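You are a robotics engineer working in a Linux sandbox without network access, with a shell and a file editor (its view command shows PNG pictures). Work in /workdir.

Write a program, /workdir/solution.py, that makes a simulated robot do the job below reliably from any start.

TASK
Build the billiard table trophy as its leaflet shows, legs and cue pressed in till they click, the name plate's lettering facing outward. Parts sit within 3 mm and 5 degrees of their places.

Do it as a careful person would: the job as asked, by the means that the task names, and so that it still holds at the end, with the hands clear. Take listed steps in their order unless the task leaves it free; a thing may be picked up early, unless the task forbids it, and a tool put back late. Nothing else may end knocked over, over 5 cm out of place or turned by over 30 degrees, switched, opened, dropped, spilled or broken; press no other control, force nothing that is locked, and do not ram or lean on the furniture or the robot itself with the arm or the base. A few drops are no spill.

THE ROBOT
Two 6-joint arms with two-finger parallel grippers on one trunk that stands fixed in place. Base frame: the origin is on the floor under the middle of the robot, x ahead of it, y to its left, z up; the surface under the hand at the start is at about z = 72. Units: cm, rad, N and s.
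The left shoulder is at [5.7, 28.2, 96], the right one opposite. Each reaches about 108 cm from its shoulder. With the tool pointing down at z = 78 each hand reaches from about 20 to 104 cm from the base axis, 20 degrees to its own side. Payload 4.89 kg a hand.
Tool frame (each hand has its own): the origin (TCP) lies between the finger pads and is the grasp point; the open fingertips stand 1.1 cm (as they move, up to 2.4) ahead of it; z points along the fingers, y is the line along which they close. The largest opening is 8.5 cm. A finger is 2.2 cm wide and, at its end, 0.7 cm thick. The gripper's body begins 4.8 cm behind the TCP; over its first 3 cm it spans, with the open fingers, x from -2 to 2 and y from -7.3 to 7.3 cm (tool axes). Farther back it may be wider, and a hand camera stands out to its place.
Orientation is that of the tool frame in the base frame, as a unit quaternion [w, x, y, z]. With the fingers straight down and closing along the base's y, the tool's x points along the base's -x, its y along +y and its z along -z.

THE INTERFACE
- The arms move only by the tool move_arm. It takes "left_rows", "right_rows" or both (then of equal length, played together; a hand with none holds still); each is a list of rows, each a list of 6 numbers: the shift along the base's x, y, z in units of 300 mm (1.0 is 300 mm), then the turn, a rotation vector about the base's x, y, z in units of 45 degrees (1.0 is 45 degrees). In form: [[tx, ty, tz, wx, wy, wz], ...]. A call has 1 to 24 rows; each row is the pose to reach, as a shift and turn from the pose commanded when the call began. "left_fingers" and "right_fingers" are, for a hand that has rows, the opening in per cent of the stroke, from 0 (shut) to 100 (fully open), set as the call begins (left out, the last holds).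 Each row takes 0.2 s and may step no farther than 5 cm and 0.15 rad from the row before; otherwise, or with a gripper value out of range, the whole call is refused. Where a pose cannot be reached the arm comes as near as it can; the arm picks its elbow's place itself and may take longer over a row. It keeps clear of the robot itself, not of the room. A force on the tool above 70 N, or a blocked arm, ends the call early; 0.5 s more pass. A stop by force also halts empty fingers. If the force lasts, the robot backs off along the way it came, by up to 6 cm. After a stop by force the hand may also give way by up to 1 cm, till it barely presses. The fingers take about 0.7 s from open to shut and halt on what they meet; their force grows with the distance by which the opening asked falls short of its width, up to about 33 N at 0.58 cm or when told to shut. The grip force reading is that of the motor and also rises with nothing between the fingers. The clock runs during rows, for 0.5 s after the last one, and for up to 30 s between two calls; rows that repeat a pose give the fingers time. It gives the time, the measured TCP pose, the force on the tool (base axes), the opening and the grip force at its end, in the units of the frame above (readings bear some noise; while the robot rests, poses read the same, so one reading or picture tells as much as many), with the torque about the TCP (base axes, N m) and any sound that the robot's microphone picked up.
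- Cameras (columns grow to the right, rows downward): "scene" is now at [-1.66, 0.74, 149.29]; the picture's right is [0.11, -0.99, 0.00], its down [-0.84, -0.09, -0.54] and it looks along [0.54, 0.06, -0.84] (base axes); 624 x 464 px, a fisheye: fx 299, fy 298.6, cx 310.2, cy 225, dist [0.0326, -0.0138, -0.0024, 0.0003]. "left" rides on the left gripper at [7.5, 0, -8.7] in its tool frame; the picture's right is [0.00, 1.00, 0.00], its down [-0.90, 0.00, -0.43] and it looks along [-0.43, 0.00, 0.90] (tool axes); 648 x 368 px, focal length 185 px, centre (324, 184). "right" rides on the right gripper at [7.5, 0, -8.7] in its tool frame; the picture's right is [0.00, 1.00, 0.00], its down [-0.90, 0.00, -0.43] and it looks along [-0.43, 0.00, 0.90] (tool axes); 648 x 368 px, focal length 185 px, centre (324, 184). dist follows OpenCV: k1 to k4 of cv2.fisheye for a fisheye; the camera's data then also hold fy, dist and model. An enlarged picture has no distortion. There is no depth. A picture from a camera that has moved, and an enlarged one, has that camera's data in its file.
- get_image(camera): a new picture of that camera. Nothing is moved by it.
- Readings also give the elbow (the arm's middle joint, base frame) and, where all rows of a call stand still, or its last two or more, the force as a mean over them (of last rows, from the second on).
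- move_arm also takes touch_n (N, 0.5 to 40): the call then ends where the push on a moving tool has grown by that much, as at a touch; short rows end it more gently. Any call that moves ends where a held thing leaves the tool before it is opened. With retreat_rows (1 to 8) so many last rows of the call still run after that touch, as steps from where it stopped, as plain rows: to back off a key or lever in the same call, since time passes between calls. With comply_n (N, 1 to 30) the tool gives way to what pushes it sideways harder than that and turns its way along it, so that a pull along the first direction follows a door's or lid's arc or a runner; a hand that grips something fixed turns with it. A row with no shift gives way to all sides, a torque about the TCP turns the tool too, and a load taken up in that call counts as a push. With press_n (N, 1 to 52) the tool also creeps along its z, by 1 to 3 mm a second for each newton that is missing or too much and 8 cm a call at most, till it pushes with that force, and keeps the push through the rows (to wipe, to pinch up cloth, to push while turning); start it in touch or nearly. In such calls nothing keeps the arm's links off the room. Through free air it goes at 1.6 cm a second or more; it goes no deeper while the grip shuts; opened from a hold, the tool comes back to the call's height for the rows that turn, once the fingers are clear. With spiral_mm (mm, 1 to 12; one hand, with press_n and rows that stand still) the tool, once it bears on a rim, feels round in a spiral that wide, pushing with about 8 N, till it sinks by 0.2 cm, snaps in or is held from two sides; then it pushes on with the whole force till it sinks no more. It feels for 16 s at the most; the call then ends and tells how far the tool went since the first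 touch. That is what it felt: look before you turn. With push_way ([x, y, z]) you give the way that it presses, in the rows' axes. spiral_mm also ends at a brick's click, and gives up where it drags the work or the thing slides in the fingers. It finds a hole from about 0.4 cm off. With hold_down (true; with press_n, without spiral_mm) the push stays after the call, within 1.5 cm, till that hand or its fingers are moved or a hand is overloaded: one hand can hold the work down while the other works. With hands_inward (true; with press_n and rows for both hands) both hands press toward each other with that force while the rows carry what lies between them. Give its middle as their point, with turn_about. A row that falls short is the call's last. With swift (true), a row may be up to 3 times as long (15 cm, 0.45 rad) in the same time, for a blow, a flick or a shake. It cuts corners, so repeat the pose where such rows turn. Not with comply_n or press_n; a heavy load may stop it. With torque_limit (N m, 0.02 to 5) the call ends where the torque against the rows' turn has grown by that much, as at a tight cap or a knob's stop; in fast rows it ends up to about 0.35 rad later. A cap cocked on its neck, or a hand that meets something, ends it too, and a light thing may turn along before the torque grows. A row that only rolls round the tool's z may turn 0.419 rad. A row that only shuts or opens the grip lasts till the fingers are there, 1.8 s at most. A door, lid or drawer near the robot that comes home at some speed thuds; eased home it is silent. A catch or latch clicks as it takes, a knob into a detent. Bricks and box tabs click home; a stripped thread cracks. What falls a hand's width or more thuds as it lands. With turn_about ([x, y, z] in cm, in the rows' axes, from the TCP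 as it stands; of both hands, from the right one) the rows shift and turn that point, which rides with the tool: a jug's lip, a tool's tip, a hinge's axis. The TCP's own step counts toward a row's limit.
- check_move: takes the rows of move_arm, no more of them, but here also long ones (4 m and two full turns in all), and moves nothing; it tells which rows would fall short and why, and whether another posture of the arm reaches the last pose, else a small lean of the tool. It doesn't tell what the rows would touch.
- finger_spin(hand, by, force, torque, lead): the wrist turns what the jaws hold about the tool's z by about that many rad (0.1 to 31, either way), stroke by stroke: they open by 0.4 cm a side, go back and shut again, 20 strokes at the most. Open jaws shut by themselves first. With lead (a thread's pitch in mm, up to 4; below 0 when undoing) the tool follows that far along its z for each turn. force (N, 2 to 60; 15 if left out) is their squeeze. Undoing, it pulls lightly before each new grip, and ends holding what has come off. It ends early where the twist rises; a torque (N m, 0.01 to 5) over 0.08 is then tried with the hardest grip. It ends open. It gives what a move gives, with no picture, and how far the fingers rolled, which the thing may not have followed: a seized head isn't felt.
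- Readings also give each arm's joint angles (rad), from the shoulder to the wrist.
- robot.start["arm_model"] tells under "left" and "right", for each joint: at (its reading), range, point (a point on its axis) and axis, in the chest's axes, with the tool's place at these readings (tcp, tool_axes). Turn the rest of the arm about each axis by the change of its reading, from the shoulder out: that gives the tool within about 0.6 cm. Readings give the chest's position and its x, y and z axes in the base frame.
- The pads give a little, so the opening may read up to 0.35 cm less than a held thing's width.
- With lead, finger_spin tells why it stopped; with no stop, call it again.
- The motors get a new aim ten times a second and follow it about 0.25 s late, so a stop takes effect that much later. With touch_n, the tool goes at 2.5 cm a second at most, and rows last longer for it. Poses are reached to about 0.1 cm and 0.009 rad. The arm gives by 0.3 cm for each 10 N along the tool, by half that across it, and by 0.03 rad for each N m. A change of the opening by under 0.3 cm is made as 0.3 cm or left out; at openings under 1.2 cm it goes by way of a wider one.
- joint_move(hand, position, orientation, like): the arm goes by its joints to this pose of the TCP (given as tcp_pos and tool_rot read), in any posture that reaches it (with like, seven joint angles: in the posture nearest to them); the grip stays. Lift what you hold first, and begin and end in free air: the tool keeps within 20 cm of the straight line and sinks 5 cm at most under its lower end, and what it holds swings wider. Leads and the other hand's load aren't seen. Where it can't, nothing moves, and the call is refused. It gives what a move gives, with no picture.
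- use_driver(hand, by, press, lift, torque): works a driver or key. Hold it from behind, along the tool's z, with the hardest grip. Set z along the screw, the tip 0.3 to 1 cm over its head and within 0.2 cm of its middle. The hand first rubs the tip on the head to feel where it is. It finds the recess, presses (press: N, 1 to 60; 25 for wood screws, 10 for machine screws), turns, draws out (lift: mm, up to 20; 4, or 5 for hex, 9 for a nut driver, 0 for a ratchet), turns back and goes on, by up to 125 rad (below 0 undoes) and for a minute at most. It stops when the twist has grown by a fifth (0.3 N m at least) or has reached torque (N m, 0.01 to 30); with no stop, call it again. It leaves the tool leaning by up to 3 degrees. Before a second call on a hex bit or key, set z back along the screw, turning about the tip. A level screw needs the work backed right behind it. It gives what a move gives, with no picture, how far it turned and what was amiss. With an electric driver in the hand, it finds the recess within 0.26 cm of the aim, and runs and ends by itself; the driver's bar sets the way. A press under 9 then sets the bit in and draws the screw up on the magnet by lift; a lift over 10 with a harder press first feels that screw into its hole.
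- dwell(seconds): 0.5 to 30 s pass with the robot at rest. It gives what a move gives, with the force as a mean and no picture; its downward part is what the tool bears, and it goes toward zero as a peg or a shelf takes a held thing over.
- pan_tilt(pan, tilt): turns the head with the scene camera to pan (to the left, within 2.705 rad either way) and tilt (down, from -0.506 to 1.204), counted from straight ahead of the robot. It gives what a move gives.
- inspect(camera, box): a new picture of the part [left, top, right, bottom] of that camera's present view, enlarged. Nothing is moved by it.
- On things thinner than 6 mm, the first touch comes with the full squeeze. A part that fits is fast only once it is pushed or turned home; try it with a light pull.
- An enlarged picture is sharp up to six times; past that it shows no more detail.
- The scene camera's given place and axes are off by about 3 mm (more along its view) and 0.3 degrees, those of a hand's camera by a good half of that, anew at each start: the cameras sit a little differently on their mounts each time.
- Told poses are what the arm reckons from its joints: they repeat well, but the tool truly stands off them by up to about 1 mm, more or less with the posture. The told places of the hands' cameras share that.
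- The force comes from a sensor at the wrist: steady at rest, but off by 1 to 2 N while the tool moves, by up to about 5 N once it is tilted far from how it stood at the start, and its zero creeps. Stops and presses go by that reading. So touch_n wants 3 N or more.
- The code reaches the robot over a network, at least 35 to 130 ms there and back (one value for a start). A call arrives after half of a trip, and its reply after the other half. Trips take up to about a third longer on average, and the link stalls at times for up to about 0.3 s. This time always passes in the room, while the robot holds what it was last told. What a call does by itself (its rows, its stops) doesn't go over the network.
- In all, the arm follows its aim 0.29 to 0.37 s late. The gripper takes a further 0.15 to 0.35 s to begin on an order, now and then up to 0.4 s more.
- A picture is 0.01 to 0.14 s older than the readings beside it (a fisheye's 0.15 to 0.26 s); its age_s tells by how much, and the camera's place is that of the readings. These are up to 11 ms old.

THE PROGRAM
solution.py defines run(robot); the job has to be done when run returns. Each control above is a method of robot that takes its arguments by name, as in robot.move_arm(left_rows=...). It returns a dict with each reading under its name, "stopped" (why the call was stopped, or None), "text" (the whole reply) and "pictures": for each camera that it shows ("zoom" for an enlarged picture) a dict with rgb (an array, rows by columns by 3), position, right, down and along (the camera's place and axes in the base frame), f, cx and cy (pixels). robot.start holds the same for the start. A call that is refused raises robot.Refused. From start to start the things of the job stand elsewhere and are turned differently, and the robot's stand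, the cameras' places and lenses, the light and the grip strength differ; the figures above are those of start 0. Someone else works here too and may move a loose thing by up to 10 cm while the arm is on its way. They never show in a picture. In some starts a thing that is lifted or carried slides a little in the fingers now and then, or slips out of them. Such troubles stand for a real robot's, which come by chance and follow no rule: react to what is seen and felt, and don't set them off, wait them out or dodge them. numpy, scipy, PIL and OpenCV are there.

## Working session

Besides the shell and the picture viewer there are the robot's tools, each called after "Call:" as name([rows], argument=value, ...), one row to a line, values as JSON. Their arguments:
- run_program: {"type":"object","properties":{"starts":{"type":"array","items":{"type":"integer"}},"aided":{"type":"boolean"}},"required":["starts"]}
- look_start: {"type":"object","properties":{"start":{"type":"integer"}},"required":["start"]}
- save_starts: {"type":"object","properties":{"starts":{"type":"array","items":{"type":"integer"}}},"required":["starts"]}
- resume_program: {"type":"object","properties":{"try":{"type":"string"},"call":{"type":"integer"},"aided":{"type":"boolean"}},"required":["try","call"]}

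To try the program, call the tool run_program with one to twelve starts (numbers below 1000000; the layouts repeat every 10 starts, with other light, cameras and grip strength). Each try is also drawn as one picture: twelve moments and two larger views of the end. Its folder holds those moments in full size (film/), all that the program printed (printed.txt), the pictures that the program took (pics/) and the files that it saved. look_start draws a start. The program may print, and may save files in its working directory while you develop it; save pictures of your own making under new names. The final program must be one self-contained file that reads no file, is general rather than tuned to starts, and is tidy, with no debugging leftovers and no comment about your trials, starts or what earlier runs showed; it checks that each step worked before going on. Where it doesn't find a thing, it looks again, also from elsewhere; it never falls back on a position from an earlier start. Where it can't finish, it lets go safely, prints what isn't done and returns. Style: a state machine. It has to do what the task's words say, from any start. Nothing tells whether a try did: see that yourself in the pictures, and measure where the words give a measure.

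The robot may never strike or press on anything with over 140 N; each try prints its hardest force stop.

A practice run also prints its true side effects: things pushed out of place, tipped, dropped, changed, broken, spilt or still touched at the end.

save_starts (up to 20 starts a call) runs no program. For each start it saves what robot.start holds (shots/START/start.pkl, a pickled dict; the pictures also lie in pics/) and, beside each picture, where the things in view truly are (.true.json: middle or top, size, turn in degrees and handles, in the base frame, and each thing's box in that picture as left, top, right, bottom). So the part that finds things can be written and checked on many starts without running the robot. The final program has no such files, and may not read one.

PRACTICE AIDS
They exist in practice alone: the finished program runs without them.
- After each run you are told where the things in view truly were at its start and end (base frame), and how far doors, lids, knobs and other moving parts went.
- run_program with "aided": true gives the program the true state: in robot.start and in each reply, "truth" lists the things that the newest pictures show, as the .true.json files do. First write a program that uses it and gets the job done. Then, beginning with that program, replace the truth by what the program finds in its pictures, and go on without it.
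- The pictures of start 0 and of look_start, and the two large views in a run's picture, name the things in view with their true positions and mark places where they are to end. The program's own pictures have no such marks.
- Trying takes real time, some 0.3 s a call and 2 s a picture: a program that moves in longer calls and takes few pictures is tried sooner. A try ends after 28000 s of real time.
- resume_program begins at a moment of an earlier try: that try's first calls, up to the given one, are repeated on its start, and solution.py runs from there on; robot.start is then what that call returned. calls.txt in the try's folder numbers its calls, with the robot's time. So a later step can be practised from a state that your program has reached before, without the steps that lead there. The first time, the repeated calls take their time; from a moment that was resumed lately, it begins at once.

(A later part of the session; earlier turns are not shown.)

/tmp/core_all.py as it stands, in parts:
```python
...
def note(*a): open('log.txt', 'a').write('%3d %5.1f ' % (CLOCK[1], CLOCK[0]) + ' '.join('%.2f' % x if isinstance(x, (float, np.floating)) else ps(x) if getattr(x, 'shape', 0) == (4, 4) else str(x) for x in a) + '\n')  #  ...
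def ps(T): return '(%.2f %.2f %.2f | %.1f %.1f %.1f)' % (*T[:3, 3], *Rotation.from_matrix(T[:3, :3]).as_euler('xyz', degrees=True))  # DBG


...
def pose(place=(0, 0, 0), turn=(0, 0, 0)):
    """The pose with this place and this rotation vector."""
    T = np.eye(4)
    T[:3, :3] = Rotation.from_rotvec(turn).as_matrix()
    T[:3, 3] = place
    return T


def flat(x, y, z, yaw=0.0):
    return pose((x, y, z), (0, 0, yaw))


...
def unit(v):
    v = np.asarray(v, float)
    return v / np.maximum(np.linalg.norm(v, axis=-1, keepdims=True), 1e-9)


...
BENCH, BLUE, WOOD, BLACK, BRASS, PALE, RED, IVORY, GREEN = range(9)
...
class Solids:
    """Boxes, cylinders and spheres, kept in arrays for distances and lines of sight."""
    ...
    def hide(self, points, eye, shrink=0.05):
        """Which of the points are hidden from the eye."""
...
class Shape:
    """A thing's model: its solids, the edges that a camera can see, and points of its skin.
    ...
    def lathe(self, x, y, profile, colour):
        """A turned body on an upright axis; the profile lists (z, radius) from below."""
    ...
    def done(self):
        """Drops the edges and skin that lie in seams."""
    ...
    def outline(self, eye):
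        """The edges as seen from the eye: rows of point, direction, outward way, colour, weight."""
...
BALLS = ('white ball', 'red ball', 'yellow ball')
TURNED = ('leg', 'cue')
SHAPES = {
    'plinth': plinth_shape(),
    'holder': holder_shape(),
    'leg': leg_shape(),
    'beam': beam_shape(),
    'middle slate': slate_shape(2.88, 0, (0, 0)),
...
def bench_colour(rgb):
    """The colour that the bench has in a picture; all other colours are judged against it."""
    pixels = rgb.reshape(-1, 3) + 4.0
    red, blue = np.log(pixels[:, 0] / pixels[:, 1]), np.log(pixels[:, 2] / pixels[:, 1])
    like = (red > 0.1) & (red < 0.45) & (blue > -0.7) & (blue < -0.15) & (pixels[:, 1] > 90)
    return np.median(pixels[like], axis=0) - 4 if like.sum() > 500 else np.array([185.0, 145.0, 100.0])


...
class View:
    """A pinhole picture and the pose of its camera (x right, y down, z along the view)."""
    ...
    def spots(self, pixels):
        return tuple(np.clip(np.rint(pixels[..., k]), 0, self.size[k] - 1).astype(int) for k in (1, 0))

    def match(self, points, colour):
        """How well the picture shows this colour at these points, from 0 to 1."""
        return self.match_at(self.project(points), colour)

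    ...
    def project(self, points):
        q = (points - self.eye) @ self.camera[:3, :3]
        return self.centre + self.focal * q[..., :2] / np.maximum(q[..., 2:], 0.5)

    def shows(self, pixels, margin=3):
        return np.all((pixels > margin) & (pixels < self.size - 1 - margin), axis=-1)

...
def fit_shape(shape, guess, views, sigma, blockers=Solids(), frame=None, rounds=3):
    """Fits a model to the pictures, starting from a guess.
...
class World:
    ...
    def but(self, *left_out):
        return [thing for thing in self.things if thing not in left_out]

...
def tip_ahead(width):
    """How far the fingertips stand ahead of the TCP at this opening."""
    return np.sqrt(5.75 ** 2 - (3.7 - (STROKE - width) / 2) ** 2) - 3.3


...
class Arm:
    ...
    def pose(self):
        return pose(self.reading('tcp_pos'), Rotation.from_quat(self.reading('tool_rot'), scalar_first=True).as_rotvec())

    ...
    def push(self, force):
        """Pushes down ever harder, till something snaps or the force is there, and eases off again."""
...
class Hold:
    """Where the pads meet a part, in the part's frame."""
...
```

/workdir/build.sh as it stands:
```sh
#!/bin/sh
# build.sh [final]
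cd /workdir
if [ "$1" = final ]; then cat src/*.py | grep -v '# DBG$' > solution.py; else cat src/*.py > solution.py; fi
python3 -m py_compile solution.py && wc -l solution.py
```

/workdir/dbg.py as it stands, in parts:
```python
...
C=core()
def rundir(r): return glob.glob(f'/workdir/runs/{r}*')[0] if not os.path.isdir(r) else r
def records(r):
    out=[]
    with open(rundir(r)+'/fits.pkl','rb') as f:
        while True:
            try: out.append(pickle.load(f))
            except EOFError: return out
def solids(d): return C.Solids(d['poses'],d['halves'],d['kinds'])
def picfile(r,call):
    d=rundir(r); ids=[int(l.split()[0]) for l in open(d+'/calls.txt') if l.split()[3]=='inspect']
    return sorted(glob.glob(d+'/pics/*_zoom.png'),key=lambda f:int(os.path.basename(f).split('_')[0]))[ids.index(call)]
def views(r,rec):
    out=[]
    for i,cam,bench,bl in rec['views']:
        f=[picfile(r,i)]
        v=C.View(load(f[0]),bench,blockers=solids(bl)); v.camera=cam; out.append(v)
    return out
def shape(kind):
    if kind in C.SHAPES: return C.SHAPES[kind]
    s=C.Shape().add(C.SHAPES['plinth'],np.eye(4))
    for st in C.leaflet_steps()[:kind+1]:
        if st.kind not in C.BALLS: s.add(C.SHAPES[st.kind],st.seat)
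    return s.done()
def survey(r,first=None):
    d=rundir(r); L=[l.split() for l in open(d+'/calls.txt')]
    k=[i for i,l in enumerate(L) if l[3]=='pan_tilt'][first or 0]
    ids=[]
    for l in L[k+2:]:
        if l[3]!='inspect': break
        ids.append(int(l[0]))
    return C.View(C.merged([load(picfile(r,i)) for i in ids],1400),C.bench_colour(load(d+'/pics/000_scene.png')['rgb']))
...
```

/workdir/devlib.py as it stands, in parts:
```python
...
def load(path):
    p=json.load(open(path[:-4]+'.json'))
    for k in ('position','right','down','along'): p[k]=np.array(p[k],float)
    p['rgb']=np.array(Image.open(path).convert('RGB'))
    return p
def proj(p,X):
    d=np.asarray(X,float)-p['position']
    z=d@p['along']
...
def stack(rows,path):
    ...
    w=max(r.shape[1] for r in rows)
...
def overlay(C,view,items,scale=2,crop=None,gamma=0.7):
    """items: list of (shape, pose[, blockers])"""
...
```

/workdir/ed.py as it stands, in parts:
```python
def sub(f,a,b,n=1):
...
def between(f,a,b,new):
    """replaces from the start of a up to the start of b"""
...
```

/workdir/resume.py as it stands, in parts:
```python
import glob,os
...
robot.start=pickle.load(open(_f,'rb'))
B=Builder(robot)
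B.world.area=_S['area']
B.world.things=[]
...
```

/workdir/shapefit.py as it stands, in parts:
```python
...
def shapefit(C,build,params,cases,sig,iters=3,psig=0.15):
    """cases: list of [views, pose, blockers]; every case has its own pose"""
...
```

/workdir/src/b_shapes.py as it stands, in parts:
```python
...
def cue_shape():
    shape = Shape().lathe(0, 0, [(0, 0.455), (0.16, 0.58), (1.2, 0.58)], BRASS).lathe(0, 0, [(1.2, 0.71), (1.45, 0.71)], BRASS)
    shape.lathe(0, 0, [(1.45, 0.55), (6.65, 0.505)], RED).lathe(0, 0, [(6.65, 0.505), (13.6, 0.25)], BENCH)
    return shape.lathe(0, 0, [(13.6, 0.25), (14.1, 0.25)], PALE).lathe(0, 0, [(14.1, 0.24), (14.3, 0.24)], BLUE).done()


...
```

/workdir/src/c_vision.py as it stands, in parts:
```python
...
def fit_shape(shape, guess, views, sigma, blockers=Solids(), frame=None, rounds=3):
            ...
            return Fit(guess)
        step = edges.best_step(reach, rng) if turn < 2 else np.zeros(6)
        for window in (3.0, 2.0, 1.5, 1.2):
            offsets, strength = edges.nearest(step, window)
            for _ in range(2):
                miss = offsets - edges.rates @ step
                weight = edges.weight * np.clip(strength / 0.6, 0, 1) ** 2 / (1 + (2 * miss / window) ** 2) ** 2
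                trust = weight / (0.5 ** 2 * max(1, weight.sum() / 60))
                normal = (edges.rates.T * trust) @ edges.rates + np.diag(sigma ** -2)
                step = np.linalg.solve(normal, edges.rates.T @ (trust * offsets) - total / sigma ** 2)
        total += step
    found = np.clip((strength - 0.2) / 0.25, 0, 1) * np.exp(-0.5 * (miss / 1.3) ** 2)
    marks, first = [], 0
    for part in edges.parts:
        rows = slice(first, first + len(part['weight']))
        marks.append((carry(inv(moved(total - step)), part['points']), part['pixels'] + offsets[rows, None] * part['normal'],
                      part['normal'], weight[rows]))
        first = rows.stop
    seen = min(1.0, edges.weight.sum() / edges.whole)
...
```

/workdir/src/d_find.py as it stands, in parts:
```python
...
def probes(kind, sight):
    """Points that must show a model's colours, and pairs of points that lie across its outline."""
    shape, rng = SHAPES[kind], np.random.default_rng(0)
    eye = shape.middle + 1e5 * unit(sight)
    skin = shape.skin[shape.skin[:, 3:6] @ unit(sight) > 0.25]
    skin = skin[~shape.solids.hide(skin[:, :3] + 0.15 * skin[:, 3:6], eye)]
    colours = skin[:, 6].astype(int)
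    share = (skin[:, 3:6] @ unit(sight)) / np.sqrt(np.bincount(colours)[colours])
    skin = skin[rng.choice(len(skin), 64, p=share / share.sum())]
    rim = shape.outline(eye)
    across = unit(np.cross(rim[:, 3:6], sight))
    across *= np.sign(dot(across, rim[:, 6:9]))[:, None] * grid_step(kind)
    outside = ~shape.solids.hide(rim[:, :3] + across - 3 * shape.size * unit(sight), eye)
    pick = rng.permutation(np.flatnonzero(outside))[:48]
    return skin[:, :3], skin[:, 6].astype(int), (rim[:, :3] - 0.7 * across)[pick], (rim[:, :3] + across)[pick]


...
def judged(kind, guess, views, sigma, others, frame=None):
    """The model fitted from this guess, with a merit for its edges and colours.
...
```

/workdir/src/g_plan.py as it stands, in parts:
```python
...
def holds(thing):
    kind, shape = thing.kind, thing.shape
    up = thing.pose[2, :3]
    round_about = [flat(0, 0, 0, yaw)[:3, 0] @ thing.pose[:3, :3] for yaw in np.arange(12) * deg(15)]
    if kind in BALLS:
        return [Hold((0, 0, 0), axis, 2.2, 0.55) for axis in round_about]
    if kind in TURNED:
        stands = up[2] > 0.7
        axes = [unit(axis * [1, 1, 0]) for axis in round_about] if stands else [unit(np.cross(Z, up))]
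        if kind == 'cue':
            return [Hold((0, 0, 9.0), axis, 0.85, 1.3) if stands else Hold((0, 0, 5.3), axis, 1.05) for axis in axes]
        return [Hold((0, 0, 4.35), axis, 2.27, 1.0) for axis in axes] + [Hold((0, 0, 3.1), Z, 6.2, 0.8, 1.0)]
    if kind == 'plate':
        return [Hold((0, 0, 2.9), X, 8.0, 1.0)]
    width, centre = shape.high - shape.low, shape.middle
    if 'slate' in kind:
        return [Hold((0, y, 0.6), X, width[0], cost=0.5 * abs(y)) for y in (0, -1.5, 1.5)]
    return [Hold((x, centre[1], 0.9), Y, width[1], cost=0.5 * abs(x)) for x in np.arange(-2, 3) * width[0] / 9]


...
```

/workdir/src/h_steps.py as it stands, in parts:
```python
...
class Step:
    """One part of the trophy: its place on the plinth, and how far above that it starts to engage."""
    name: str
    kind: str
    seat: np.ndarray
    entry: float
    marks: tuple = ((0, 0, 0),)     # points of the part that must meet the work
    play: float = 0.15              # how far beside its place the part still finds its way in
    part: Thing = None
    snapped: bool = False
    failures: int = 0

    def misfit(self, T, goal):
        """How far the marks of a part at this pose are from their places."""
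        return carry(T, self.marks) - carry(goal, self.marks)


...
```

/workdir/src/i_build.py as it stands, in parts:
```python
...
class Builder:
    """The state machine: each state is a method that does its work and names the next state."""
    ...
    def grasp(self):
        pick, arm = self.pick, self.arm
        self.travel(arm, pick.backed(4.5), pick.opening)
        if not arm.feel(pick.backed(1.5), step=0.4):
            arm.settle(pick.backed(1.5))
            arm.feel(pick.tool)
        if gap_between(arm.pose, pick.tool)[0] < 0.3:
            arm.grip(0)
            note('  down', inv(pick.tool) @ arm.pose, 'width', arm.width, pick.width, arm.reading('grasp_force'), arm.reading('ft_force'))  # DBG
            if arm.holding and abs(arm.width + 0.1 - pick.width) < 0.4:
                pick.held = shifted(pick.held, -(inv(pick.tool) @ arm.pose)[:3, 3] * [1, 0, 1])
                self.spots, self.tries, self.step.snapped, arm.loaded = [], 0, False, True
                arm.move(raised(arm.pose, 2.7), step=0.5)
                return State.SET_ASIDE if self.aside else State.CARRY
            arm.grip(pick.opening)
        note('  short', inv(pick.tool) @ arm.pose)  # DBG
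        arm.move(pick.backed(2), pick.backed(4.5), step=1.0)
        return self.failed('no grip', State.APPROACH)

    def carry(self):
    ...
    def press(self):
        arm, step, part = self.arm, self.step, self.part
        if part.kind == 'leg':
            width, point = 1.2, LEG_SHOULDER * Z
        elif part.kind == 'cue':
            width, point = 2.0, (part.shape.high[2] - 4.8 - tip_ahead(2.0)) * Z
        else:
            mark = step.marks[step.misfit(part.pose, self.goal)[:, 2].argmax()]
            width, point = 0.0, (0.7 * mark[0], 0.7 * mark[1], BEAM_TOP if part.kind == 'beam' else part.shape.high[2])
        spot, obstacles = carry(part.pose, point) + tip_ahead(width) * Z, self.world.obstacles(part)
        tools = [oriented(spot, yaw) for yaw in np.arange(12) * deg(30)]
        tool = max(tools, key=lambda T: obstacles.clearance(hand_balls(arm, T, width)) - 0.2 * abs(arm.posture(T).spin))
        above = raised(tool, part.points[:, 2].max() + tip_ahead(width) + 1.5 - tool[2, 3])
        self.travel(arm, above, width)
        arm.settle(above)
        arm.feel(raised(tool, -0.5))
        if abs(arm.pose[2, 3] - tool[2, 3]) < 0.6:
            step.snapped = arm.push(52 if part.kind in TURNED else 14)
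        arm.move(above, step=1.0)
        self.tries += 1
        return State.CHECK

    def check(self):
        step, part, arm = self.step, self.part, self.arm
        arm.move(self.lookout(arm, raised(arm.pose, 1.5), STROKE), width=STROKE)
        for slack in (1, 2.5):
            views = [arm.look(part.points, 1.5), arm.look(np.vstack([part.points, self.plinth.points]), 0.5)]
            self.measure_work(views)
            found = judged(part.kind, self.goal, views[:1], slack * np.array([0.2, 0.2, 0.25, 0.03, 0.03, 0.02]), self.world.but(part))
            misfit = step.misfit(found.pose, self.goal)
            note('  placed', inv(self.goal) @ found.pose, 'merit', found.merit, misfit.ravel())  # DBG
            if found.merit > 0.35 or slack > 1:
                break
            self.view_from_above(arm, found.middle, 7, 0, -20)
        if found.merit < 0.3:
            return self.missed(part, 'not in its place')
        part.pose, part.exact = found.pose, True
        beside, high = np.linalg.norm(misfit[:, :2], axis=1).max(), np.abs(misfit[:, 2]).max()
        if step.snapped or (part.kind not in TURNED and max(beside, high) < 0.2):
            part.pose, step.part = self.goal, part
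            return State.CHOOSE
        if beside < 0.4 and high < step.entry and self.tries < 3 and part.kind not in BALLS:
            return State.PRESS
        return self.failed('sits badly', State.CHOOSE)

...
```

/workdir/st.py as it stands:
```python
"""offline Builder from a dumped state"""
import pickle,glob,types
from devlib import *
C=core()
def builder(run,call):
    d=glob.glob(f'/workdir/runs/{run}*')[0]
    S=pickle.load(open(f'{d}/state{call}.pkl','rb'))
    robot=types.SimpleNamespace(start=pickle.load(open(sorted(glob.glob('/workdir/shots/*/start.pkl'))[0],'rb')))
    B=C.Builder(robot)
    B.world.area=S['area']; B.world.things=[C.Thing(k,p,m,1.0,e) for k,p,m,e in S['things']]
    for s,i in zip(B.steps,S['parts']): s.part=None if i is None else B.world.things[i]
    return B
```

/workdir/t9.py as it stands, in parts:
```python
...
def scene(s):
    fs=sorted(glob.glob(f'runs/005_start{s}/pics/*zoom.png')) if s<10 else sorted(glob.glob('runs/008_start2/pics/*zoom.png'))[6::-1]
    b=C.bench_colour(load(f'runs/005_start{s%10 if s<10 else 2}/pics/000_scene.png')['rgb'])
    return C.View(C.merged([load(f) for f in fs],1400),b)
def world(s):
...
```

```bash
cd /workdir; grep -v 'doubt\|push\|down\|place (' runs/013*/log.txt | cut -c1-150 | head -48
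```

```text
  1 843.4 == CHOOSE red ball
  1 843.4 !! no free grip
  1 843.4 == SEARCH 
 11 847.6   found red ball (74.45 26.24 74.62 | -0.1 -0.0 -90.1) 0.43
 11 847.6 == CHOOSE red ball
 11 847.6   pick left red ball (74.45 26.24 76.50 | 180.0 0.0 90.0) cost 0.58
 11 847.6 == APPROACH 
 14 852.6   near red ball (74.42 26.06 74.35 | -0.1 -0.0 -89.7) merit 0.93 moved [-0.04 -0.18 -0.27] free 0.95 [ 0.   -0.02 -0.05]
 14 852.6   pick (74.42 26.06 76.23 | 180.0 0.0 90.0) cost 0.57 open 3.10
 14 852.6 == GRASP 
 22 865.4 == CARRY 
 23 865.4   held 0 [0.76 0.8  0.79] (0.01 0.07 -0.07 | -0.0 -0.0 -0.0)
 25 873.0 == ALIGN 
 26 873.0   held 0 [0.69 0.69 0.69] (-0.05 -0.07 -0.00 | -0.0 0.0 0.0)
 27 873.0   work q 0.77 moved (-0.01 0.03 0.01 | -0.0 0.3 0.0)
 30 877.7   aligned [-0.01 -0.    1.42]
 30 877.7 == INSERT 
 31 879.6   insert 4.00 left 0.03 [-0.01 -0.02  0.28] [0.2, -0.1, -0.6]
 32 879.6   held 0 [0.76 0.77 0.77] (0.08 0.03 -0.12 | -0.0 -0.0 -0.0)
 33 879.6   work q 0.80 moved (-0.01 0.01 -0.03 | 0.0 0.0 0.0)
 33 879.6   gauged [-0.11 -0.    0.42]
 33 879.6 == RELEASE 
 35 884.4 == CHECK 
 38 886.2   work q 0.81 moved (0.00 -0.01 0.06 | 0.1 -0.1 -0.0)
 38 886.2   placed (0.03 0.19 -0.33 | -0.0 -0.0 -0.0) merit 0.95 [ 0.19 -0.03 -0.33]
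 38 886.2 !! sits badly
 38 886.2 == CHOOSE red ball
 38 886.2   pick left red ball (69.79 4.68 83.56 | -180.0 0.0 -165.0) cost 0.96
 38 886.2 == APPROACH 
 41 888.7   near red ball (69.79 4.71 81.65 | 0.1 0.1 -90.4) merit 0.92 moved [-0.    0.03 -0.03] free 0.92 [ 0.    0.   -0.01]
 41 888.7 !! no free grip from here
 41 888.7 == CHOOSE red ball
 41 888.7 !! no free grip
 41 888.7 == SEARCH 
 51 893.6 == CHECK 
 54 895.8   work q 0.78 moved (0.01 -0.01 -0.06 | -0.1 -0.1 0.1)
 54 895.8   placed (0.07 0.12 -0.22 | -0.0 -0.0 0.0) merit 0.94 [ 0.12 -0.07 -0.22]
 54 895.8 !! sits badly
 54 895.8 == CHOOSE red ball
 54 895.8   pick left red ball (69.73 4.64 83.60 | 180.0 0.0 150.0) cost 0.96
 54 895.8 == APPROACH 
 57 898.0   near red ball (69.77 4.63 81.66 | 0.0 -0.0 -89.5) merit 0.92 moved [ 0.04 -0.01 -0.06] free 0.92 [ 0.01 -0.   -0.03]
 57 898.0   pick (69.77 4.63 83.54 | 180.0 0.0 150.0) cost 0.96 open 3.10
 57 898.0 == GRASP 
 65 911.0 == CARRY 
 66 911.0   held 1 [0.76 0.83 0.83] (0.06 0.03 -0.24 | -0.0 -0.0 -0.0)
 67 913.2 == ALIGN 
 68 913.2   held 0 [0.84 0.7  0.69] (-0.02 -0.03 0.03 | -0.0 0.0 0.0)
```

```bash
cd /workdir; cat > /tmp/e3.py <<'E'
from ed import *
sub('c', '''                normal = (edges.rates.T * trust) @ edges.rates + np.diag(sigma ** -2)
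                step = np.linalg.solve(normal, edges.rates.T @ (trust * offsets) - total / sigma ** 2)
''', '''                pull = edges.rates.T * trust
                if shape.radius:        # a ball's outline swells or shrinks with the light, so its size tells little
                    pull -= np.outer(pull.sum(1), trust) / (trust.sum() + 1)
                    miss -= np.clip(np.median(miss), -1.5, 1.5)
                normal = pull @ edges.rates + np.diag(sigma ** -2)
                step = np.linalg.solve(normal, pull @ offsets - total / sigma ** 2)
''')
sub('i', '''            found = judged(part.kind, self.goal, views[:1], slack * np.array([0.2, 0.2, 0.25, 0.03, 0.03, 0.02]), self.world.but(part))
''', '''            sigma = slack * np.array([0.2, 0.2, 0.04 if part.kind in BALLS else 0.25, 0.03, 0.03, 0.02])
            found = judged(part.kind, self.goal, views[:1], sigma, self.world.but(part))
''')
sub('i', '''        if step.snapped or (part.kind not in TURNED and max(beside, high) < 0.2):''',
 '''        if step.home if part.kind in TURNED else beside < 0.3 and high < (0.35 if step.home else 0.2):''')
sub('i', '''            step.snapped = arm.push(52 if part.kind in TURNED else 14)
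''', '''            snapped = arm.push(52 if part.kind in TURNED else 14)
            felt = arm.pose[2, 3] - tip_ahead(width) - carry(self.goal, point)[2]
            step.home = snapped if part.kind in TURNED else felt < 0.2
            note('  pressed', snapped, 'felt', felt)  # DBG
''')
sub('i', 'step.snapped', 'step.home', 0)
sub('h', "    snapped: bool = False\n", "    home: bool = False              # it has clicked, or was felt to be all the way down\n")
E
python3 /tmp/e3.py; ./build.sh; python3 - <<'E'
import dbg
from dbg import *
for run,items in (('013',((14,'red'),(38,'red'),(54,'red'),(32,'red'))),('012',((543,'white'),(526,'white'),(550,'white')))):
  R=records(run)
  for call,kind in items:
    rec=[x for x in R if x['call']==call and str(x['kind']).startswith(kind)][0]
    try: v=views(run,rec)
    except Exception as e: print(call,'noview',e); continue
    s=rec['sigma'].copy(); s[2]=min(s[2],.05)
    f=C.fit_shape(shape(rec['kind']),rec['guess'],v,s,solids(rec['blockers']),rec['frame'])
    print(call,kind,rec['guess'][:3,3],rec['pose'][:3,3],f.pose[:3,3],round(f.quality,2))
E
head -3 runs/013*/calls.txt; wc -l runs/013*/calls.txt; ls runs/013*/pics | wc -l
```

```text
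1992 solution.py
14 red [74.45 26.24 74.62] [74.42 26.06 74.35] [74.45 26.24 74.62] 0.0
38 red [69.61  4.71 82.01] [69.79  4.68 81.68] [69.74  4.72 82.01] 0.99
54 noview 53 is not in list
32 red [69.62  4.67 82.24] [69.53  4.7  82.36] [69.63  4.71 82.26] 0.8
543 white [71.05  9.56 82.54] [71.05  9.54 82.46] [71.02  9.54 82.51] 0.97
526 white [74.4  31.41 74.6 ] [74.39 31.39 74.64] [74.39 31.37 74.6 ] 0.99
550 white [71.    9.74 81.94] [70.97  9.74 81.9 ] [70.95  9.74 81.94] 0.99
1 4.1 s move_arm
2 8.4 s move_arm
3 9.7 s pan_tilt
760 runs/013_start3/calls.txt
176
```

```bash
cd /workdir; sed -i 's/^B=Builder(robot)/CLOCK[1]=int(_call); B=Builder(robot)/' resume.py; python3 - <<'E'
s=open('/workdir/dbg.py').read()
s=s.replace("""    return sorted(glob.glob(d+'/pics/*_zoom.png'),key=lambda f:int(os.path.basename(f).split('_')[0]))[ids.index(call)]""","""    fs=sorted(glob.glob(d+'/pics/*_zoom.png'),key=lambda f:int(os.path.basename(f).split('_')[0]))
    return fs[ids.index(call)-len(ids)]""")
open('/workdir/dbg.py','w').write(s)
E
```

```text
(no output)
```

Call:
resume_program(try="012_start3", call=550)

```text
start 3: the program crashed; ended at 999 s after 119 calls; force stops 0; side effects: none; picture: runs/014_start3/film.png
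truly, at the start (base frame, cm): marble trophy plinth middle [68.2, 4.7, 73.3], turned -90.0 degrees; pinned trophy beam middle [64.1, -19.3, 73.9], turned -75.0 degrees; end slate middle [85.3, 12.5, 72.4], turned -91.0 degrees; short cushion rail middle [84.2, -16.9, 72.7], turned 69.0 degrees; long cushion rail middle [71.4, -19.7, 72.7], turned -93.0 degrees; pinned trophy beam middle [45.4, -8.2, 73.9], turned 62.0 degrees; end slate middle [83.6, -5.5, 72.4], turned 177.0 degrees; short cushion rail middle [85.3, -26.6, 72.7], turned -154.0 degrees; long cushion rail middle [75.9, -19.5, 72.7], turned -90.0 degrees; middle slate middle [85.0, 4.7, 72.4], turned -90.0 degrees; white trophy ball middle [90.4, 13.7, 74.0], turned 67.0 degrees; red trophy ball middle [86.0, 11.5, 74.0], turned -140.0 degrees; yellow trophy ball middle [79.5, 37.1, 73.1], turned 178.0 degrees; brass name plate middle [80.1, 25.0, 74.3], turned -90.0 degrees; turned trophy leg middle [54.8, 21.2, 73.1], turned -180.0 degrees; turned trophy leg middle [56.3, 6.0, 73.1], turned -53.0 degrees
truly, at the end (base frame, cm): marble trophy plinth middle [68.2, 4.7, 73.3], turned -90.0 degrees; pinned trophy beam middle [74.0, 4.7, 80.5], turned -90.0 degrees; end slate middle [69.6, -1.3, 80.6], turned -90.0 degrees; short cushion rail middle [69.6, -3.2, 81.8], turned -90.0 degrees; long cushion rail middle [73.8, 4.8, 81.8], turned -90.0 degrees; pinned trophy beam middle [65.2, 4.7, 80.5], turned -90.0 degrees; end slate middle [69.6, 10.7, 80.6], turned 90.0 degrees; short cushion rail middle [69.6, 12.8, 81.8], turned 90.0 degrees; long cushion rail middle [65.4, 4.7, 81.8], turned 90.0 degrees; middle slate middle [69.6, 4.7, 80.6], turned -90.0 degrees; white trophy ball middle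 [71.0, 9.7, 81.9], turned -142.0 degrees; red trophy ball middle [69.6, 4.7, 81.9], turned 40.0 degrees; yellow trophy ball middle [68.2, -0.3, 81.9], turned -110.0 degrees; brass name plate middle [80.2, 25.0, 74.3], turned -90.0 degrees; turned trophy leg middle [65.2, 11.3, 76.5], turned -179.0 degrees; turned trophy leg middle [74.0, -1.9, 76.5], turned 141.0 degrees
red ball: no free grip
cue: not where it was
Traceback (most recent call last):
  File "solution.py", line 1990, in run
    if 'arm_model' not in robot.start or robot.start['time_s'] > 1: return exec(open('/workdir/resume.py').read(), globals(), locals())  # DBG
                                                                           ~~~~^^^^^^^^^^^^^^^^^^^^^^^^^^^^^^^^^^^^^^^^^^^^^^^^^^^^^^^^
  File "<string>", line 16, in <module>
  File "solution.py", line 1519, in run
    state = getattr(self, state.name.lower())()
  File "solution.py", line 1791, in search
    self.world.discover(view, area, {step.kind for step in self.steps if step.part is None})
    ~~~~~~~~~~~~~~~~~~~^^^^^^^^^^^^^^^^^^^^^^^^^^^^^^^^^^^^^^^^^^^^^^^^^^^^^^^^^^^^^^^^^^^^^
  File "solution.py", line 947, in discover
    found = [judged(kinds[0], holder.pose @ seat, [view], [0.2, 0.2, 0.05, 0.01, 0.01, 0.01], self.things)
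             ~~~~~~^^^^^^^^^^^^^^^^^^^^^^^^^^^^^^^^^^^^^^^^^^^^^^^^^^^^^^^^^^^^^^^^^^^^^^^^^^^^^^^^^^^^^^^
  File "solution.py", line 839, in judged
    skin, colours = probes(kind, tuple(np.rint(3 * unit(view.eye - thing.middle) @ fit.pose[:3, :3])))[:2]
                    ~~~~~~^^^^^^^^^^^^^^^^^^^^^^^^^^^^^^^^^^^^^^^^^^^^^^^^^^^^^^^^^^^^^^^^^^^^^^^^^^^^
  File "solution.py", line 756, in probes
    skin = skin[rng.choice(len(skin), 64, p=share / share.sum())]
                ~~~~~~~~~~^^^^^^^^^^^^^^^^^^^^^^^^^^^^^^^^^^^^^^
  File "numpy/random/_generator.pyx", line 864, in numpy.random._generator.Generator.choice
ValueError: a must be a positive integer unless no samples are taken
```

```bash
cd /workdir; grep -v 'doubt\|push\|down\|place (' runs/014*/log.txt | cut -c1-170 | tail -12; python3 dbg.py 014 list 640 680
```

```text
615 931.5 == APPROACH 
618 935.2   near cue (85.10 31.22 72.86 | 0.2 0.2 -90.7) merit 0.32 moved [-0.21 -0.23  0.04] free 0.31 [-0.15 -0.01  0.37]
618 935.2 !! not where it was
618 935.2 == SEARCH 
628 937.6 == SURVEY 
639 949.0    
639 949.0 == CHOOSE cue
639 949.0 == SEARCH 
649 982.7 == CHOOSE cue
649 982.7 == SEARCH 
659 990.9 == CHOOSE cue
659 990.9 == SEARCH 
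```

```bash
cd /workdir; python3 dbg.py 014 list 615 620; python3 - <<'E'
import dbg
from dbg import *
R=records('014')
rec=[x for x in R if x['call']==618 and str(x['kind']).startswith('cue')][0]
v=views('014',rec)[0]
a=overlay(C,v,[(shape(rec['kind']),rec['pose'],solids(rec['blockers']))],2)
stack([[a]],'/tmp/m.png')
print(C.ps(rec['pose']), C.ps(v.camera))
f=C.fit_shape(shape('cue'),rec['guess'],[v],rec['sigma'],solids(rec['blockers']),rec['frame']); print(f.quality,f.seen)
sk,col=C.probes('cue',tuple(np.rint(3*C.unit(v.eye-f.pose[:3,3]-7*C.Z)@f.pose[:3,:3])))[:2]
m=v.match(C.carry(f.pose,sk),col)
for c in np.unique(col): print(c,(col==c).sum(),m[col==c].mean())
E
```

```text
30:615:14 31:615:yellow ball 32:618:cue 33:618:cue
(85.10 31.22 72.86 | 0.2 0.2 -90.7) (77.75 31.19 99.83 | 154.7 -0.4 89.8)
0.7703695788521601 0.9596774193548387
0 23 0.29257387
1 4 1.0
4 12 0.6750882
5 7 0.51709515
6 18 0.3503527
```

View /tmp/m.png

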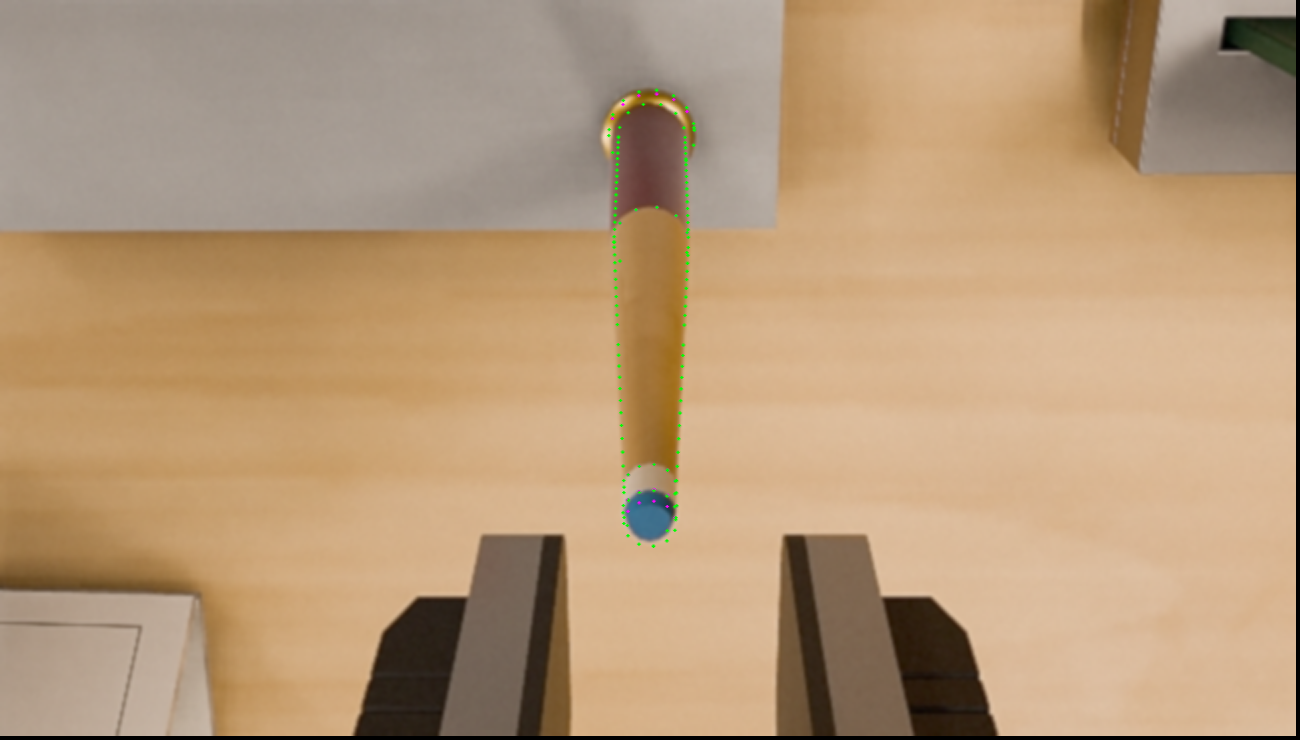

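```bash
cd /workdir; sed -n 1,44p devlib.py; ls runs/008_start2/pics | grep png | tr '\n' ' '; sed -n 1,60p shapefit.py
```

```text
import json, glob, numpy as np, cv2
from PIL import Image
def load(path):
    p=json.load(open(path[:-4]+'.json'))
    for k in ('position','right','down','along'): p[k]=np.array(p[k],float)
    p['rgb']=np.array(Image.open(path).convert('RGB'))
    return p
def proj(p,X):
    d=np.asarray(X,float)-p['position']
    z=d@p['along']
    return np.stack([p['cx']+p['f']*(d@p['right'])/z, p['cy']+p['f']*(d@p['down'])/z],-1)
def back(p,uv,z):
    uv=np.asarray(uv,float)
    r=p['along']+((uv[...,0:1]-p['cx'])/p['f'])*p['right']+((uv[...,1:2]-p['cy'])/p['f'])*p['down']
    t=(z-p['position'][2])/r[...,2:3]
    return p['position']+t*r
def ortho(pics,x0,x1,y0,y1,z,s):
    xs=np.arange(x1,x0,-1/s); ys=np.arange(y1,y0,-1/s)
    X=np.stack(list(np.meshgrid(xs,ys,indexing='ij'))+[np.full((len(xs),len(ys)),z)],-1)
    out=np.zeros(X.shape,np.uint8)
    for p in pics:
        uv=proj(p,X).astype(np.float32); h,w=p['rgb'].shape[:2]
        m=(uv[...,0]>0)&(uv[...,0]<w-1)&(uv[...,1]>0)&(uv[...,1]<h-1)
        im=cv2.remap(p['rgb'],uv[...,0],uv[...,1],cv2.INTER_LINEAR)
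        out[m]=im[m]
    return out
def plane(p,o,u,v,ur,vr,s,grid=1):
    """picture of the plane o+a*u+b*v, a in ur (to the right), b in vr (up), with tick marks"""
    a=np.arange(ur[0],ur[1],1/s); b=np.arange(vr[1],vr[0],-1/s)
    X=np.array(o,float)+a[None,:,None]*np.array(u,float)+b[:,None,None]*np.array(v,float)
    uv=proj(p,X).astype(np.float32)
    im=cv2.remap(p['rgb'],uv[...,0],uv[...,1],cv2.INTER_CUBIC)
    im=(255*(im/255.)**0.7).astype(np.uint8)
    ov=im.copy()
    for k in np.arange(np.ceil(ur[0]),ur[1],grid):
        c=int(round((k-ur[0])*s)); ov[:,min(c,ov.shape[1]-1)]=(0,255,0); cv2.putText(im,'%g'%k,(c+2,10),0,0.35,(0,0,255),1)
    for k in np.arange(np.ceil(vr[0]),vr[1],grid):
        r=int(round((vr[1]-k)*s)); ov[min(r,ov.shape[0]-1),:]=(0,255,0); cv2.putText(im,'%g'%k,(0,r-2),0,0.35,(0,0,255),1)
    return cv2.addWeighted(im,0.7,ov,0.3,0)
def uvec(a): return np.array([np.cos(np.radians(a)),np.sin(np.radians(a)),0])
def stack(rows,path):
    rows=[np.hstack([np.pad(i,((0,max(j.shape[0] for j in r)-i.shape[0]),(0,4),(0,0))) for i in r]) for r in rows]
    w=max(r.shape[1] for r in rows)
    Image.fromarray(np.vstack([np.pad(r,((0,4),(0,w-r.shape[1]),(0,0))) for r in rows])).save(path)
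000_left.png 000_right.png 000_scene.png 005_zoom.png 006_zoom.png 007_zoom.png 008_zoom.png 009_zoom.png 010_zoom.png 011_zoom.png 015_right.png 022_left.png 023_zoom.png 024_zoom.png 029_left.png 030_zoom.png 031_zoom.png 036_left.png 037_zoom.png 038_zoom.png 043_left.png 044_zoom.png 045_zoom.png from devlib import *
from scipy.optimize import least_squares
from scipy.spatial import cKDTree
def shapefit(C,build,params,cases,sig,iters=3,psig=0.15):
    """cases: list of [views, pose, blockers]; every case has its own pose"""
    names=list(params); x0=np.array([params[n] for n in names],float); x=x0.copy()
    for it in range(iters):
        sh=build(**dict(zip(names,x))); data=[]; q=[]
        for c in cases:
            f=C.fit_shape(sh,c[1],c[0],sig,c[2] if len(c)>2 else C.Solids()); data.append((c,f)); q.append(f.quality)
        def res(sh,c,f,T):
            out=[]
            for v,(P,px,n,w) in zip(c[0],f.marks):
                g=C.EdgeSearch.gather(sh,T,v,c[2] if len(c)>2 else C.Solids(),np.eye(4))
                Q=C.carry(C.inv(T),g['points'])
                j=cKDTree(np.hstack([Q,g['normal']*.4])).query(np.hstack([P,n*.4]))[1]
                out.append(C.dot(px-g['pixels'][j],g['normal'][j])*np.sqrt(w))
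            return np.concatenate(out)
        H=np.diag(np.full(len(x),psig**-2)); gv=-(x-x0)/psig**2
        shs=[(build(**dict(zip(names,x+0.01*e))),build(**dict(zip(names,x-0.01*e)))) for e in np.eye(len(x))]
        for c,f in data:
            r=res(sh,c,f,f.pose); fr=C.pose(C.carry(f.pose,sh.middle))
            Jx=np.array([np.clip(res(a,c,f,f.pose)-res(b,c,f,f.pose),-2,2)/0.02 for a,b in shs]).T
            Jp=np.array([(res(sh,c,f,fr@C.pose(e[:3]*1e-3,e[3:]*1e-3)@C.inv(fr)@f.pose)-r)/1e-3 for e in np.eye(6)]).T
            Jp=np.clip(Jp,-3000,3000)
            A=np.linalg.inv(Jp.T@Jp+np.diag(np.maximum(sig,1e-5)**-2.))
            H+=Jx.T@Jx-Jx.T@Jp@A@Jp.T@Jx; gv-=Jx.T@r-Jx.T@Jp@A@Jp.T@r
        x=x+np.linalg.solve(H,gv)
    sd=np.sqrt(np.diag(np.linalg.inv(H)))
    print('q %.3f'%np.mean(q),' '.join('%s=%.3f(%.0f)'%(n,v,1000*s) for n,v,s in zip(names,x,sd)))
    print('  z',np.round([f.pose[2,3] for c,f in data],2))
    return dict(zip(names,x))
```

```bash
cd /workdir; python3 - <<'E'
import dbg
from dbg import *
S=pickle.load(open('runs/012_start3/state550.pkl','rb'))
foot=np.array([85.2,31.2,72.6])
ims=[];info=[]
for run in ('012','014'):
    d=rundir(run); L=[l.split() for l in open(d+'/calls.txt')]
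    ids=[int(l[0]) for l in L if l[3]=='inspect' and (run=='012' or int(l[0])>550)]
    for i in ids:
        f=picfile(run,i); p=json.load(open(f[:-4]+'.json'))
        for k in ('position','right','down','along'): p[k]=np.array(p[k],float)
        if p['position'][2]>120 or np.linalg.norm(p['position']-foot)>35: continue
        P=np.array([foot+1.2*C.Z,foot+14.8*C.Z]); uv=proj(p,P)
        if ((P-p['position'])@p['along']).min()>3 and (uv>5).all() and (uv<[640,360]).all(): info.append((np.linalg.norm(uv[0]-uv[1]),run,i,p['position'].round(0),round(p['f'])))
for x in sorted(info,key=lambda x:-x[0])[:12]: print(x)
E
```

```text
(np.float64(210.92271781892467), '014', 617, array([ 78.,  31., 100.]), 792)
(np.float64(84.4418442054236), '014', 618, array([ 78.,  31., 100.]), 317)
```

```bash
cd /workdir; python3 - <<'E'
import dbg
from dbg import *
R=records('014')
rec=[x for x in R if x['call']==618 and str(x['kind']).startswith('cue')][0]
def rep(v,T):
    sk=C.SHAPES['cue'].skin; P=C.carry(T,sk[:,:3]); ok=(sk[:,3:6]@T[:3,:3].T*C.unit(v.eye-P)).sum(1)>0.5*np.hypot(*C.unit(v.eye-P[0])[:2])
    for name,a,b in (('butt',1.6,6.5),('shaft',6.9,13.4)):
        k=ok&(sk[:,2]>a)&(sk[:,2]<b)&v.shows(v.project(P))
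        if k.sum(): print('  ',name,np.round([v.match(P[k],c).mean() for c in range(9)],2),v.image[v.spots(v.project(P[k]))].mean(0).round(),v.bench)
rep(views('014',rec)[0],rec['pose'])
v=survey('012'); f=C.fit_shape(C.SHAPES['cue'],rec['pose'],[v],[.5,.5,.05,.01,.01,.01]); print(f.quality); rep(v,f.pose)
d='runs/008_start2/pics/'
bench=C.bench_colour(load(d+'000_left.png')['rgb'])
W=pickle.load(open('/tmp/w2.pkl','rb')) if os.path.exists('/tmp/w2.pkl') else None
T=[t[1] for t in W[1] if t[0]=='cue'][0]; print(C.ps(T))
ims=[]
for n in (23,24,30,31,37,38,44,45):
    v=C.View(load(d+'%03d_zoom.png'%n),bench)
    f=C.fit_shape(C.SHAPES['cue'],T,[v],[.5,.5,.3,.01,.01,.01])
    print(n,round(f.quality,2),round(f.seen,2),C.ps(f.pose))
    if f.quality>.5: rep(v,f.pose); ims.append(overlay(C,v,[(C.SHAPES['cue'],f.pose)],1))
stack([ims[i:i+2] for i in range(0,min(4,len(ims)),2)],'/tmp/m.png')
E
```

```text
   butt [0.07 0.18 1.   0.5  0.47 0.4  0.29 0.25 0.07] [79. 47. 39.] [221. 172. 123.]
   shaft [0.65 0.02 0.7  0.35 0.9  0.82 0.15 0.49 0.06] [147.  96.  43.] [221. 172. 123.]
0.8280444134384407
   butt [0.02 0.09 0.47 0.12 0.12 0.05 0.96 0.05 0.05] [63. 20. 11.] [181. 144. 105.]
   shaft [0.91 0.02 0.36 0.17 0.81 0.62 0.09 0.47 0.04] [148. 102.  47.] [181. 144. 105.]
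(82.86 27.16 72.61 | 0.5 0.5 -89.6)
23 0.72 0.61 (81.90 27.04 72.73 | 1.1 0.3 -89.6)
   butt [0.02 0.12 0.47 0.12 0.15 0.05 0.95 0.05 0.05] [55. 18. 11.] [181. 146. 104.]
   shaft [0.69 0.02 0.48 0.25 0.91 0.75 0.12 0.48 0.05] [139.  96.  41.] [181. 146. 104.]
24 0.84 0.66 (82.57 26.88 72.42 | 0.4 -0.5 -89.6)
   butt [0.02 0.15 0.65 0.18 0.31 0.09 0.87 0.1  0.06] [57. 19. 13.] [181. 146. 104.]
   shaft [0.67 0.02 0.44 0.23 0.87 0.68 0.11 0.45 0.05] [132.  90.  39.] [181. 146. 104.]
30 0.77 0.72 (82.56 26.43 72.97 | 0.3 0.9 -89.6)
   butt [0.06 0.1  0.35 0.08 0.12 0.07 0.95 0.07 0.04] [64. 21. 12.] [181. 146. 104.]
   shaft [0.58 0.02 0.42 0.27 0.94 0.65 0.12 0.4  0.05] [136.  93.  39.] [181. 146. 104.]
31 0.8 0.71 (82.67 27.10 72.50 | 0.4 0.6 -89.6)
   butt [0.01 0.08 0.32 0.07 0.06 0.02 1.   0.03 0.04] [66. 19. 11.] [181. 146. 104.]
   shaft [0.58 0.02 0.45 0.28 0.97 0.67 0.13 0.42 0.06] [139.  95.  39.] [181. 146. 104.]
37 0.85 1.0 (82.17 26.98 73.35 | 1.0 -0.2 -89.6)
   butt [0.07 0.24 1.   0.72 0.57 0.47 0.34 0.25 0.09] [53. 33. 28.] [181. 146. 104.]
   shaft [0.45 0.02 0.63 0.37 0.85 0.6  0.16 0.37 0.06] [118.  80.  35.] [181. 146. 104.]
38 0.86 1.0 (82.18 26.99 73.33 | 1.0 -0.2 -89.6)
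   butt [0.06 0.27 0.94 0.76 0.59 0.47 0.37 0.24 0.1 ] [50. 31. 27.] [181. 146. 104.]
   shaft [0.47 0.02 0.6  0.35 0.83 0.61 0.15 0.39 0.05] [118.  81.  36.] [181. 146. 104.]
44 0.53 0.73 (81.93 27.15 72.69 | -0.2 -0.2 -89.6)
   butt [0.01 0.08 0.3  0.08 0.1  0.03 0.95 0.03 0.04] [55. 14.  7.] [181. 146. 104.]
   shaft [0.17 0.06 0.46 0.81 0.57 0.36 0.23 0.17 0.13] [46. 30. 13.] [181. 146. 104.]
45 0.3 0.68 (82.25 26.98 72.55 | 0.1 -0.0 -89.6)
```

```bash
cd /workdir; python3 - <<'E'
import dbg
from dbg import *
from shapefit import shapefit
R=records('014')
rec=[x for x in R if x['call']==618 and str(x['kind']).startswith('cue')][0]
d='runs/008_start2/pics/'
bench=C.bench_colour(load(d+'000_left.png')['rgb'])
hold=lambda T: C.Solids(T@C.pose((0,0,0.3)),(3,3,0.9),[0])
T0=C.flat(82.55,27.0,72.6)
cases=[[[C.View(load(d+'%03d_zoom.png'%n),bench)],T0,hold(T0)] for n in (23,24,30,31,37,38)]
T1=C.flat(85.25,31.25,72.6)
cases.append([views('014',rec),T1,hold(T1)])
def build(cr=.71,ch=1.45,r0=.55,r1=.505,zj=6.65,r2=.25,z2=13.6,z3=14.1,z4=14.3,r3=.24):
    s=C.Shape().lathe(0,0,[(0,.455),(.16,.58),(1.2,.58)],C.BRASS).lathe(0,0,[(1.2,cr),(ch,cr)],C.BRASS)
    s.lathe(0,0,[(ch,r0),(zj,r1)],C.RED).lathe(0,0,[(zj,r1),(z2,r2)],C.BRASS)
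    return s.lathe(0,0,[(z2,r2),(z3,r2)],C.PALE).lathe(0,0,[(z3,r3),(z4,r3)],C.BLUE).done()
p=dict(cr=.71,ch=1.45,r0=.55,r1=.505,zj=6.65,r2=.25,z2=13.6,z3=14.1,z4=14.3,r3=.24)
p=shapefit(C,build,p,cases,np.array([.4,.4,.1,.006,.006,.001]),iters=5,psig=.3)
sh=build(**p); ims=[]
for c in (cases[1],cases[3],cases[5],cases[6]):
    f=C.fit_shape(sh,c[1],c[0],[.4,.4,.1,.006,.006,.001],c[2]); print(C.ps(f.pose),f.quality)
    ims.append(overlay(C,c[0][0],[(sh,f.pose,c[2])],1))
stack([ims[i:i+2] for i in range(0,4,2)],'/tmp/m.png')
E
```

```text
q 0.906 cr=0.746(11) ch=1.497(78) r0=0.586(7) r1=0.538(4) zj=6.750(56) r2=0.248(3) z2=13.574(46) z3=14.066(46) z4=14.267(47) r3=0.236(6)
  z [72.63 72.45 72.56 72.54 72.7  72.69 72.74]
(82.21 26.97 72.46 | -0.0 0.1 -0.0) 0.9683945189594704
(82.56 26.82 72.54 | -0.1 0.1 -0.0) 0.9283498220294455
(82.26 26.99 72.67 | -0.1 0.0 -0.0) 0.9188834680405927
(85.14 31.17 72.70 | -0.0 0.1 -0.0) 0.8724357898399544
```

View /tmp/m.png

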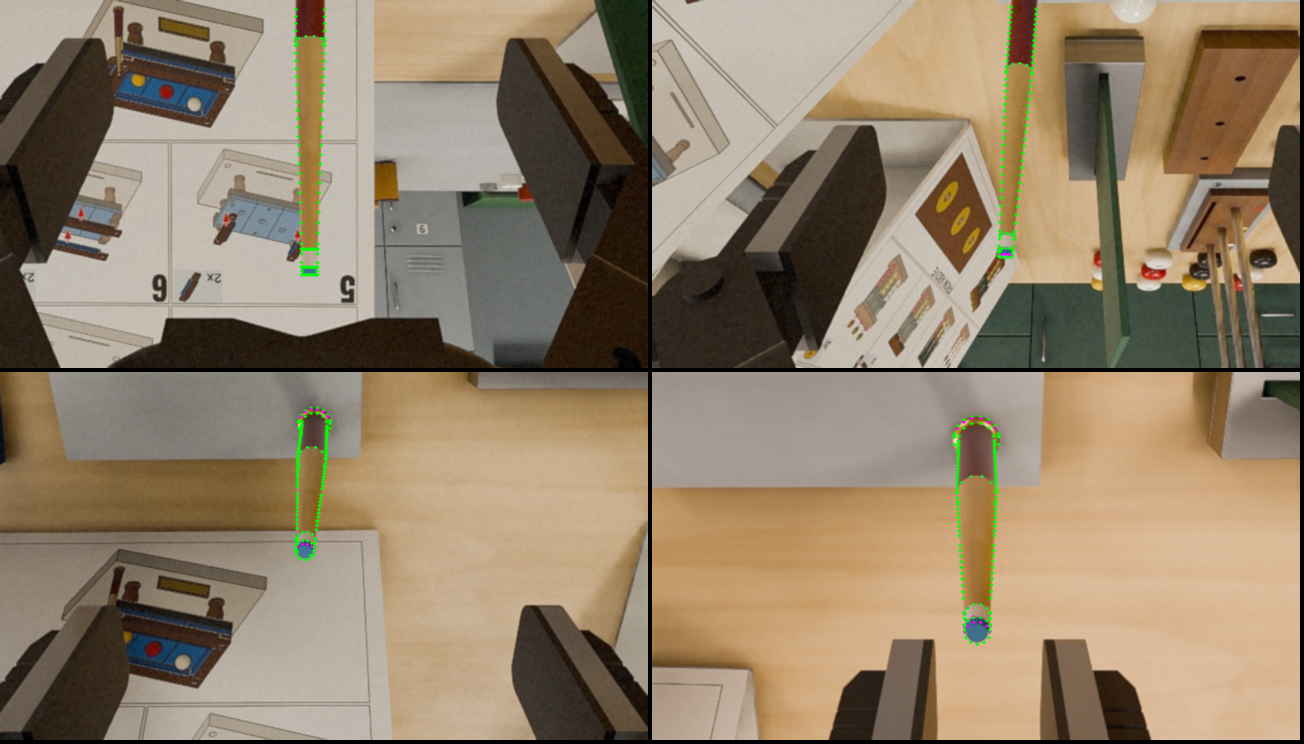

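```bash
cd /workdir; cat > /tmp/e4.py <<'E'
from ed import *
sub('b', "[(1.2, 0.71), (1.45, 0.71)]", "[(1.2, 0.75), (1.5, 0.75)]")
sub('b', "[(1.45, 0.55), (6.65, 0.505)], RED).lathe(0, 0, [(6.65, 0.505), (13.6, 0.25)], BENCH)", "[(1.5, 0.59), (6.75, 0.54)], RED).lathe(0, 0, [(6.75, 0.54), (13.6, 0.25)], BRASS)")
sub('g', "Hold((0, 0, 9.0), axis, 0.85, 1.3) if stands else Hold((0, 0, 5.3), axis, 1.05)", "Hold((0, 0, 9.0), axis, 0.95, 1.3) if stands else Hold((0, 0, 5.3), axis, 1.12)")
between('d', "    skin = shape.skin[shape.skin[:, 3:6] @ unit(sight) > 0.25]", "    rim = shape.outline(eye)", '''    facing, colours = shape.skin[:, 3:6] @ unit(sight), shape.skin[:, 6].astype(int)
    shown = (facing > 0.25) & ~shape.solids.hide(shape.skin[:, :3] + 0.15 * shape.skin[:, 3:6], eye)
    share = shown * facing / np.sqrt(np.bincount(colours, shown)[colours] + 1) + 1e-9
    skin = shape.skin[rng.choice(len(share), 64, p=share / share.sum())]
''')
E
python3 /tmp/e4.py; ./build.sh; ls runs/014*/state*; echo 014 615 > resume.txt
```

```text
1991 solution.py
runs/014_start3/state551.pkl
runs/014_start3/state561.pkl
runs/014_start3/state585.pkl
runs/014_start3/state615.pkl
runs/014_start3/state639.pkl
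runs/014_start3/state649.pkl
runs/014_start3/state659.pkl
```

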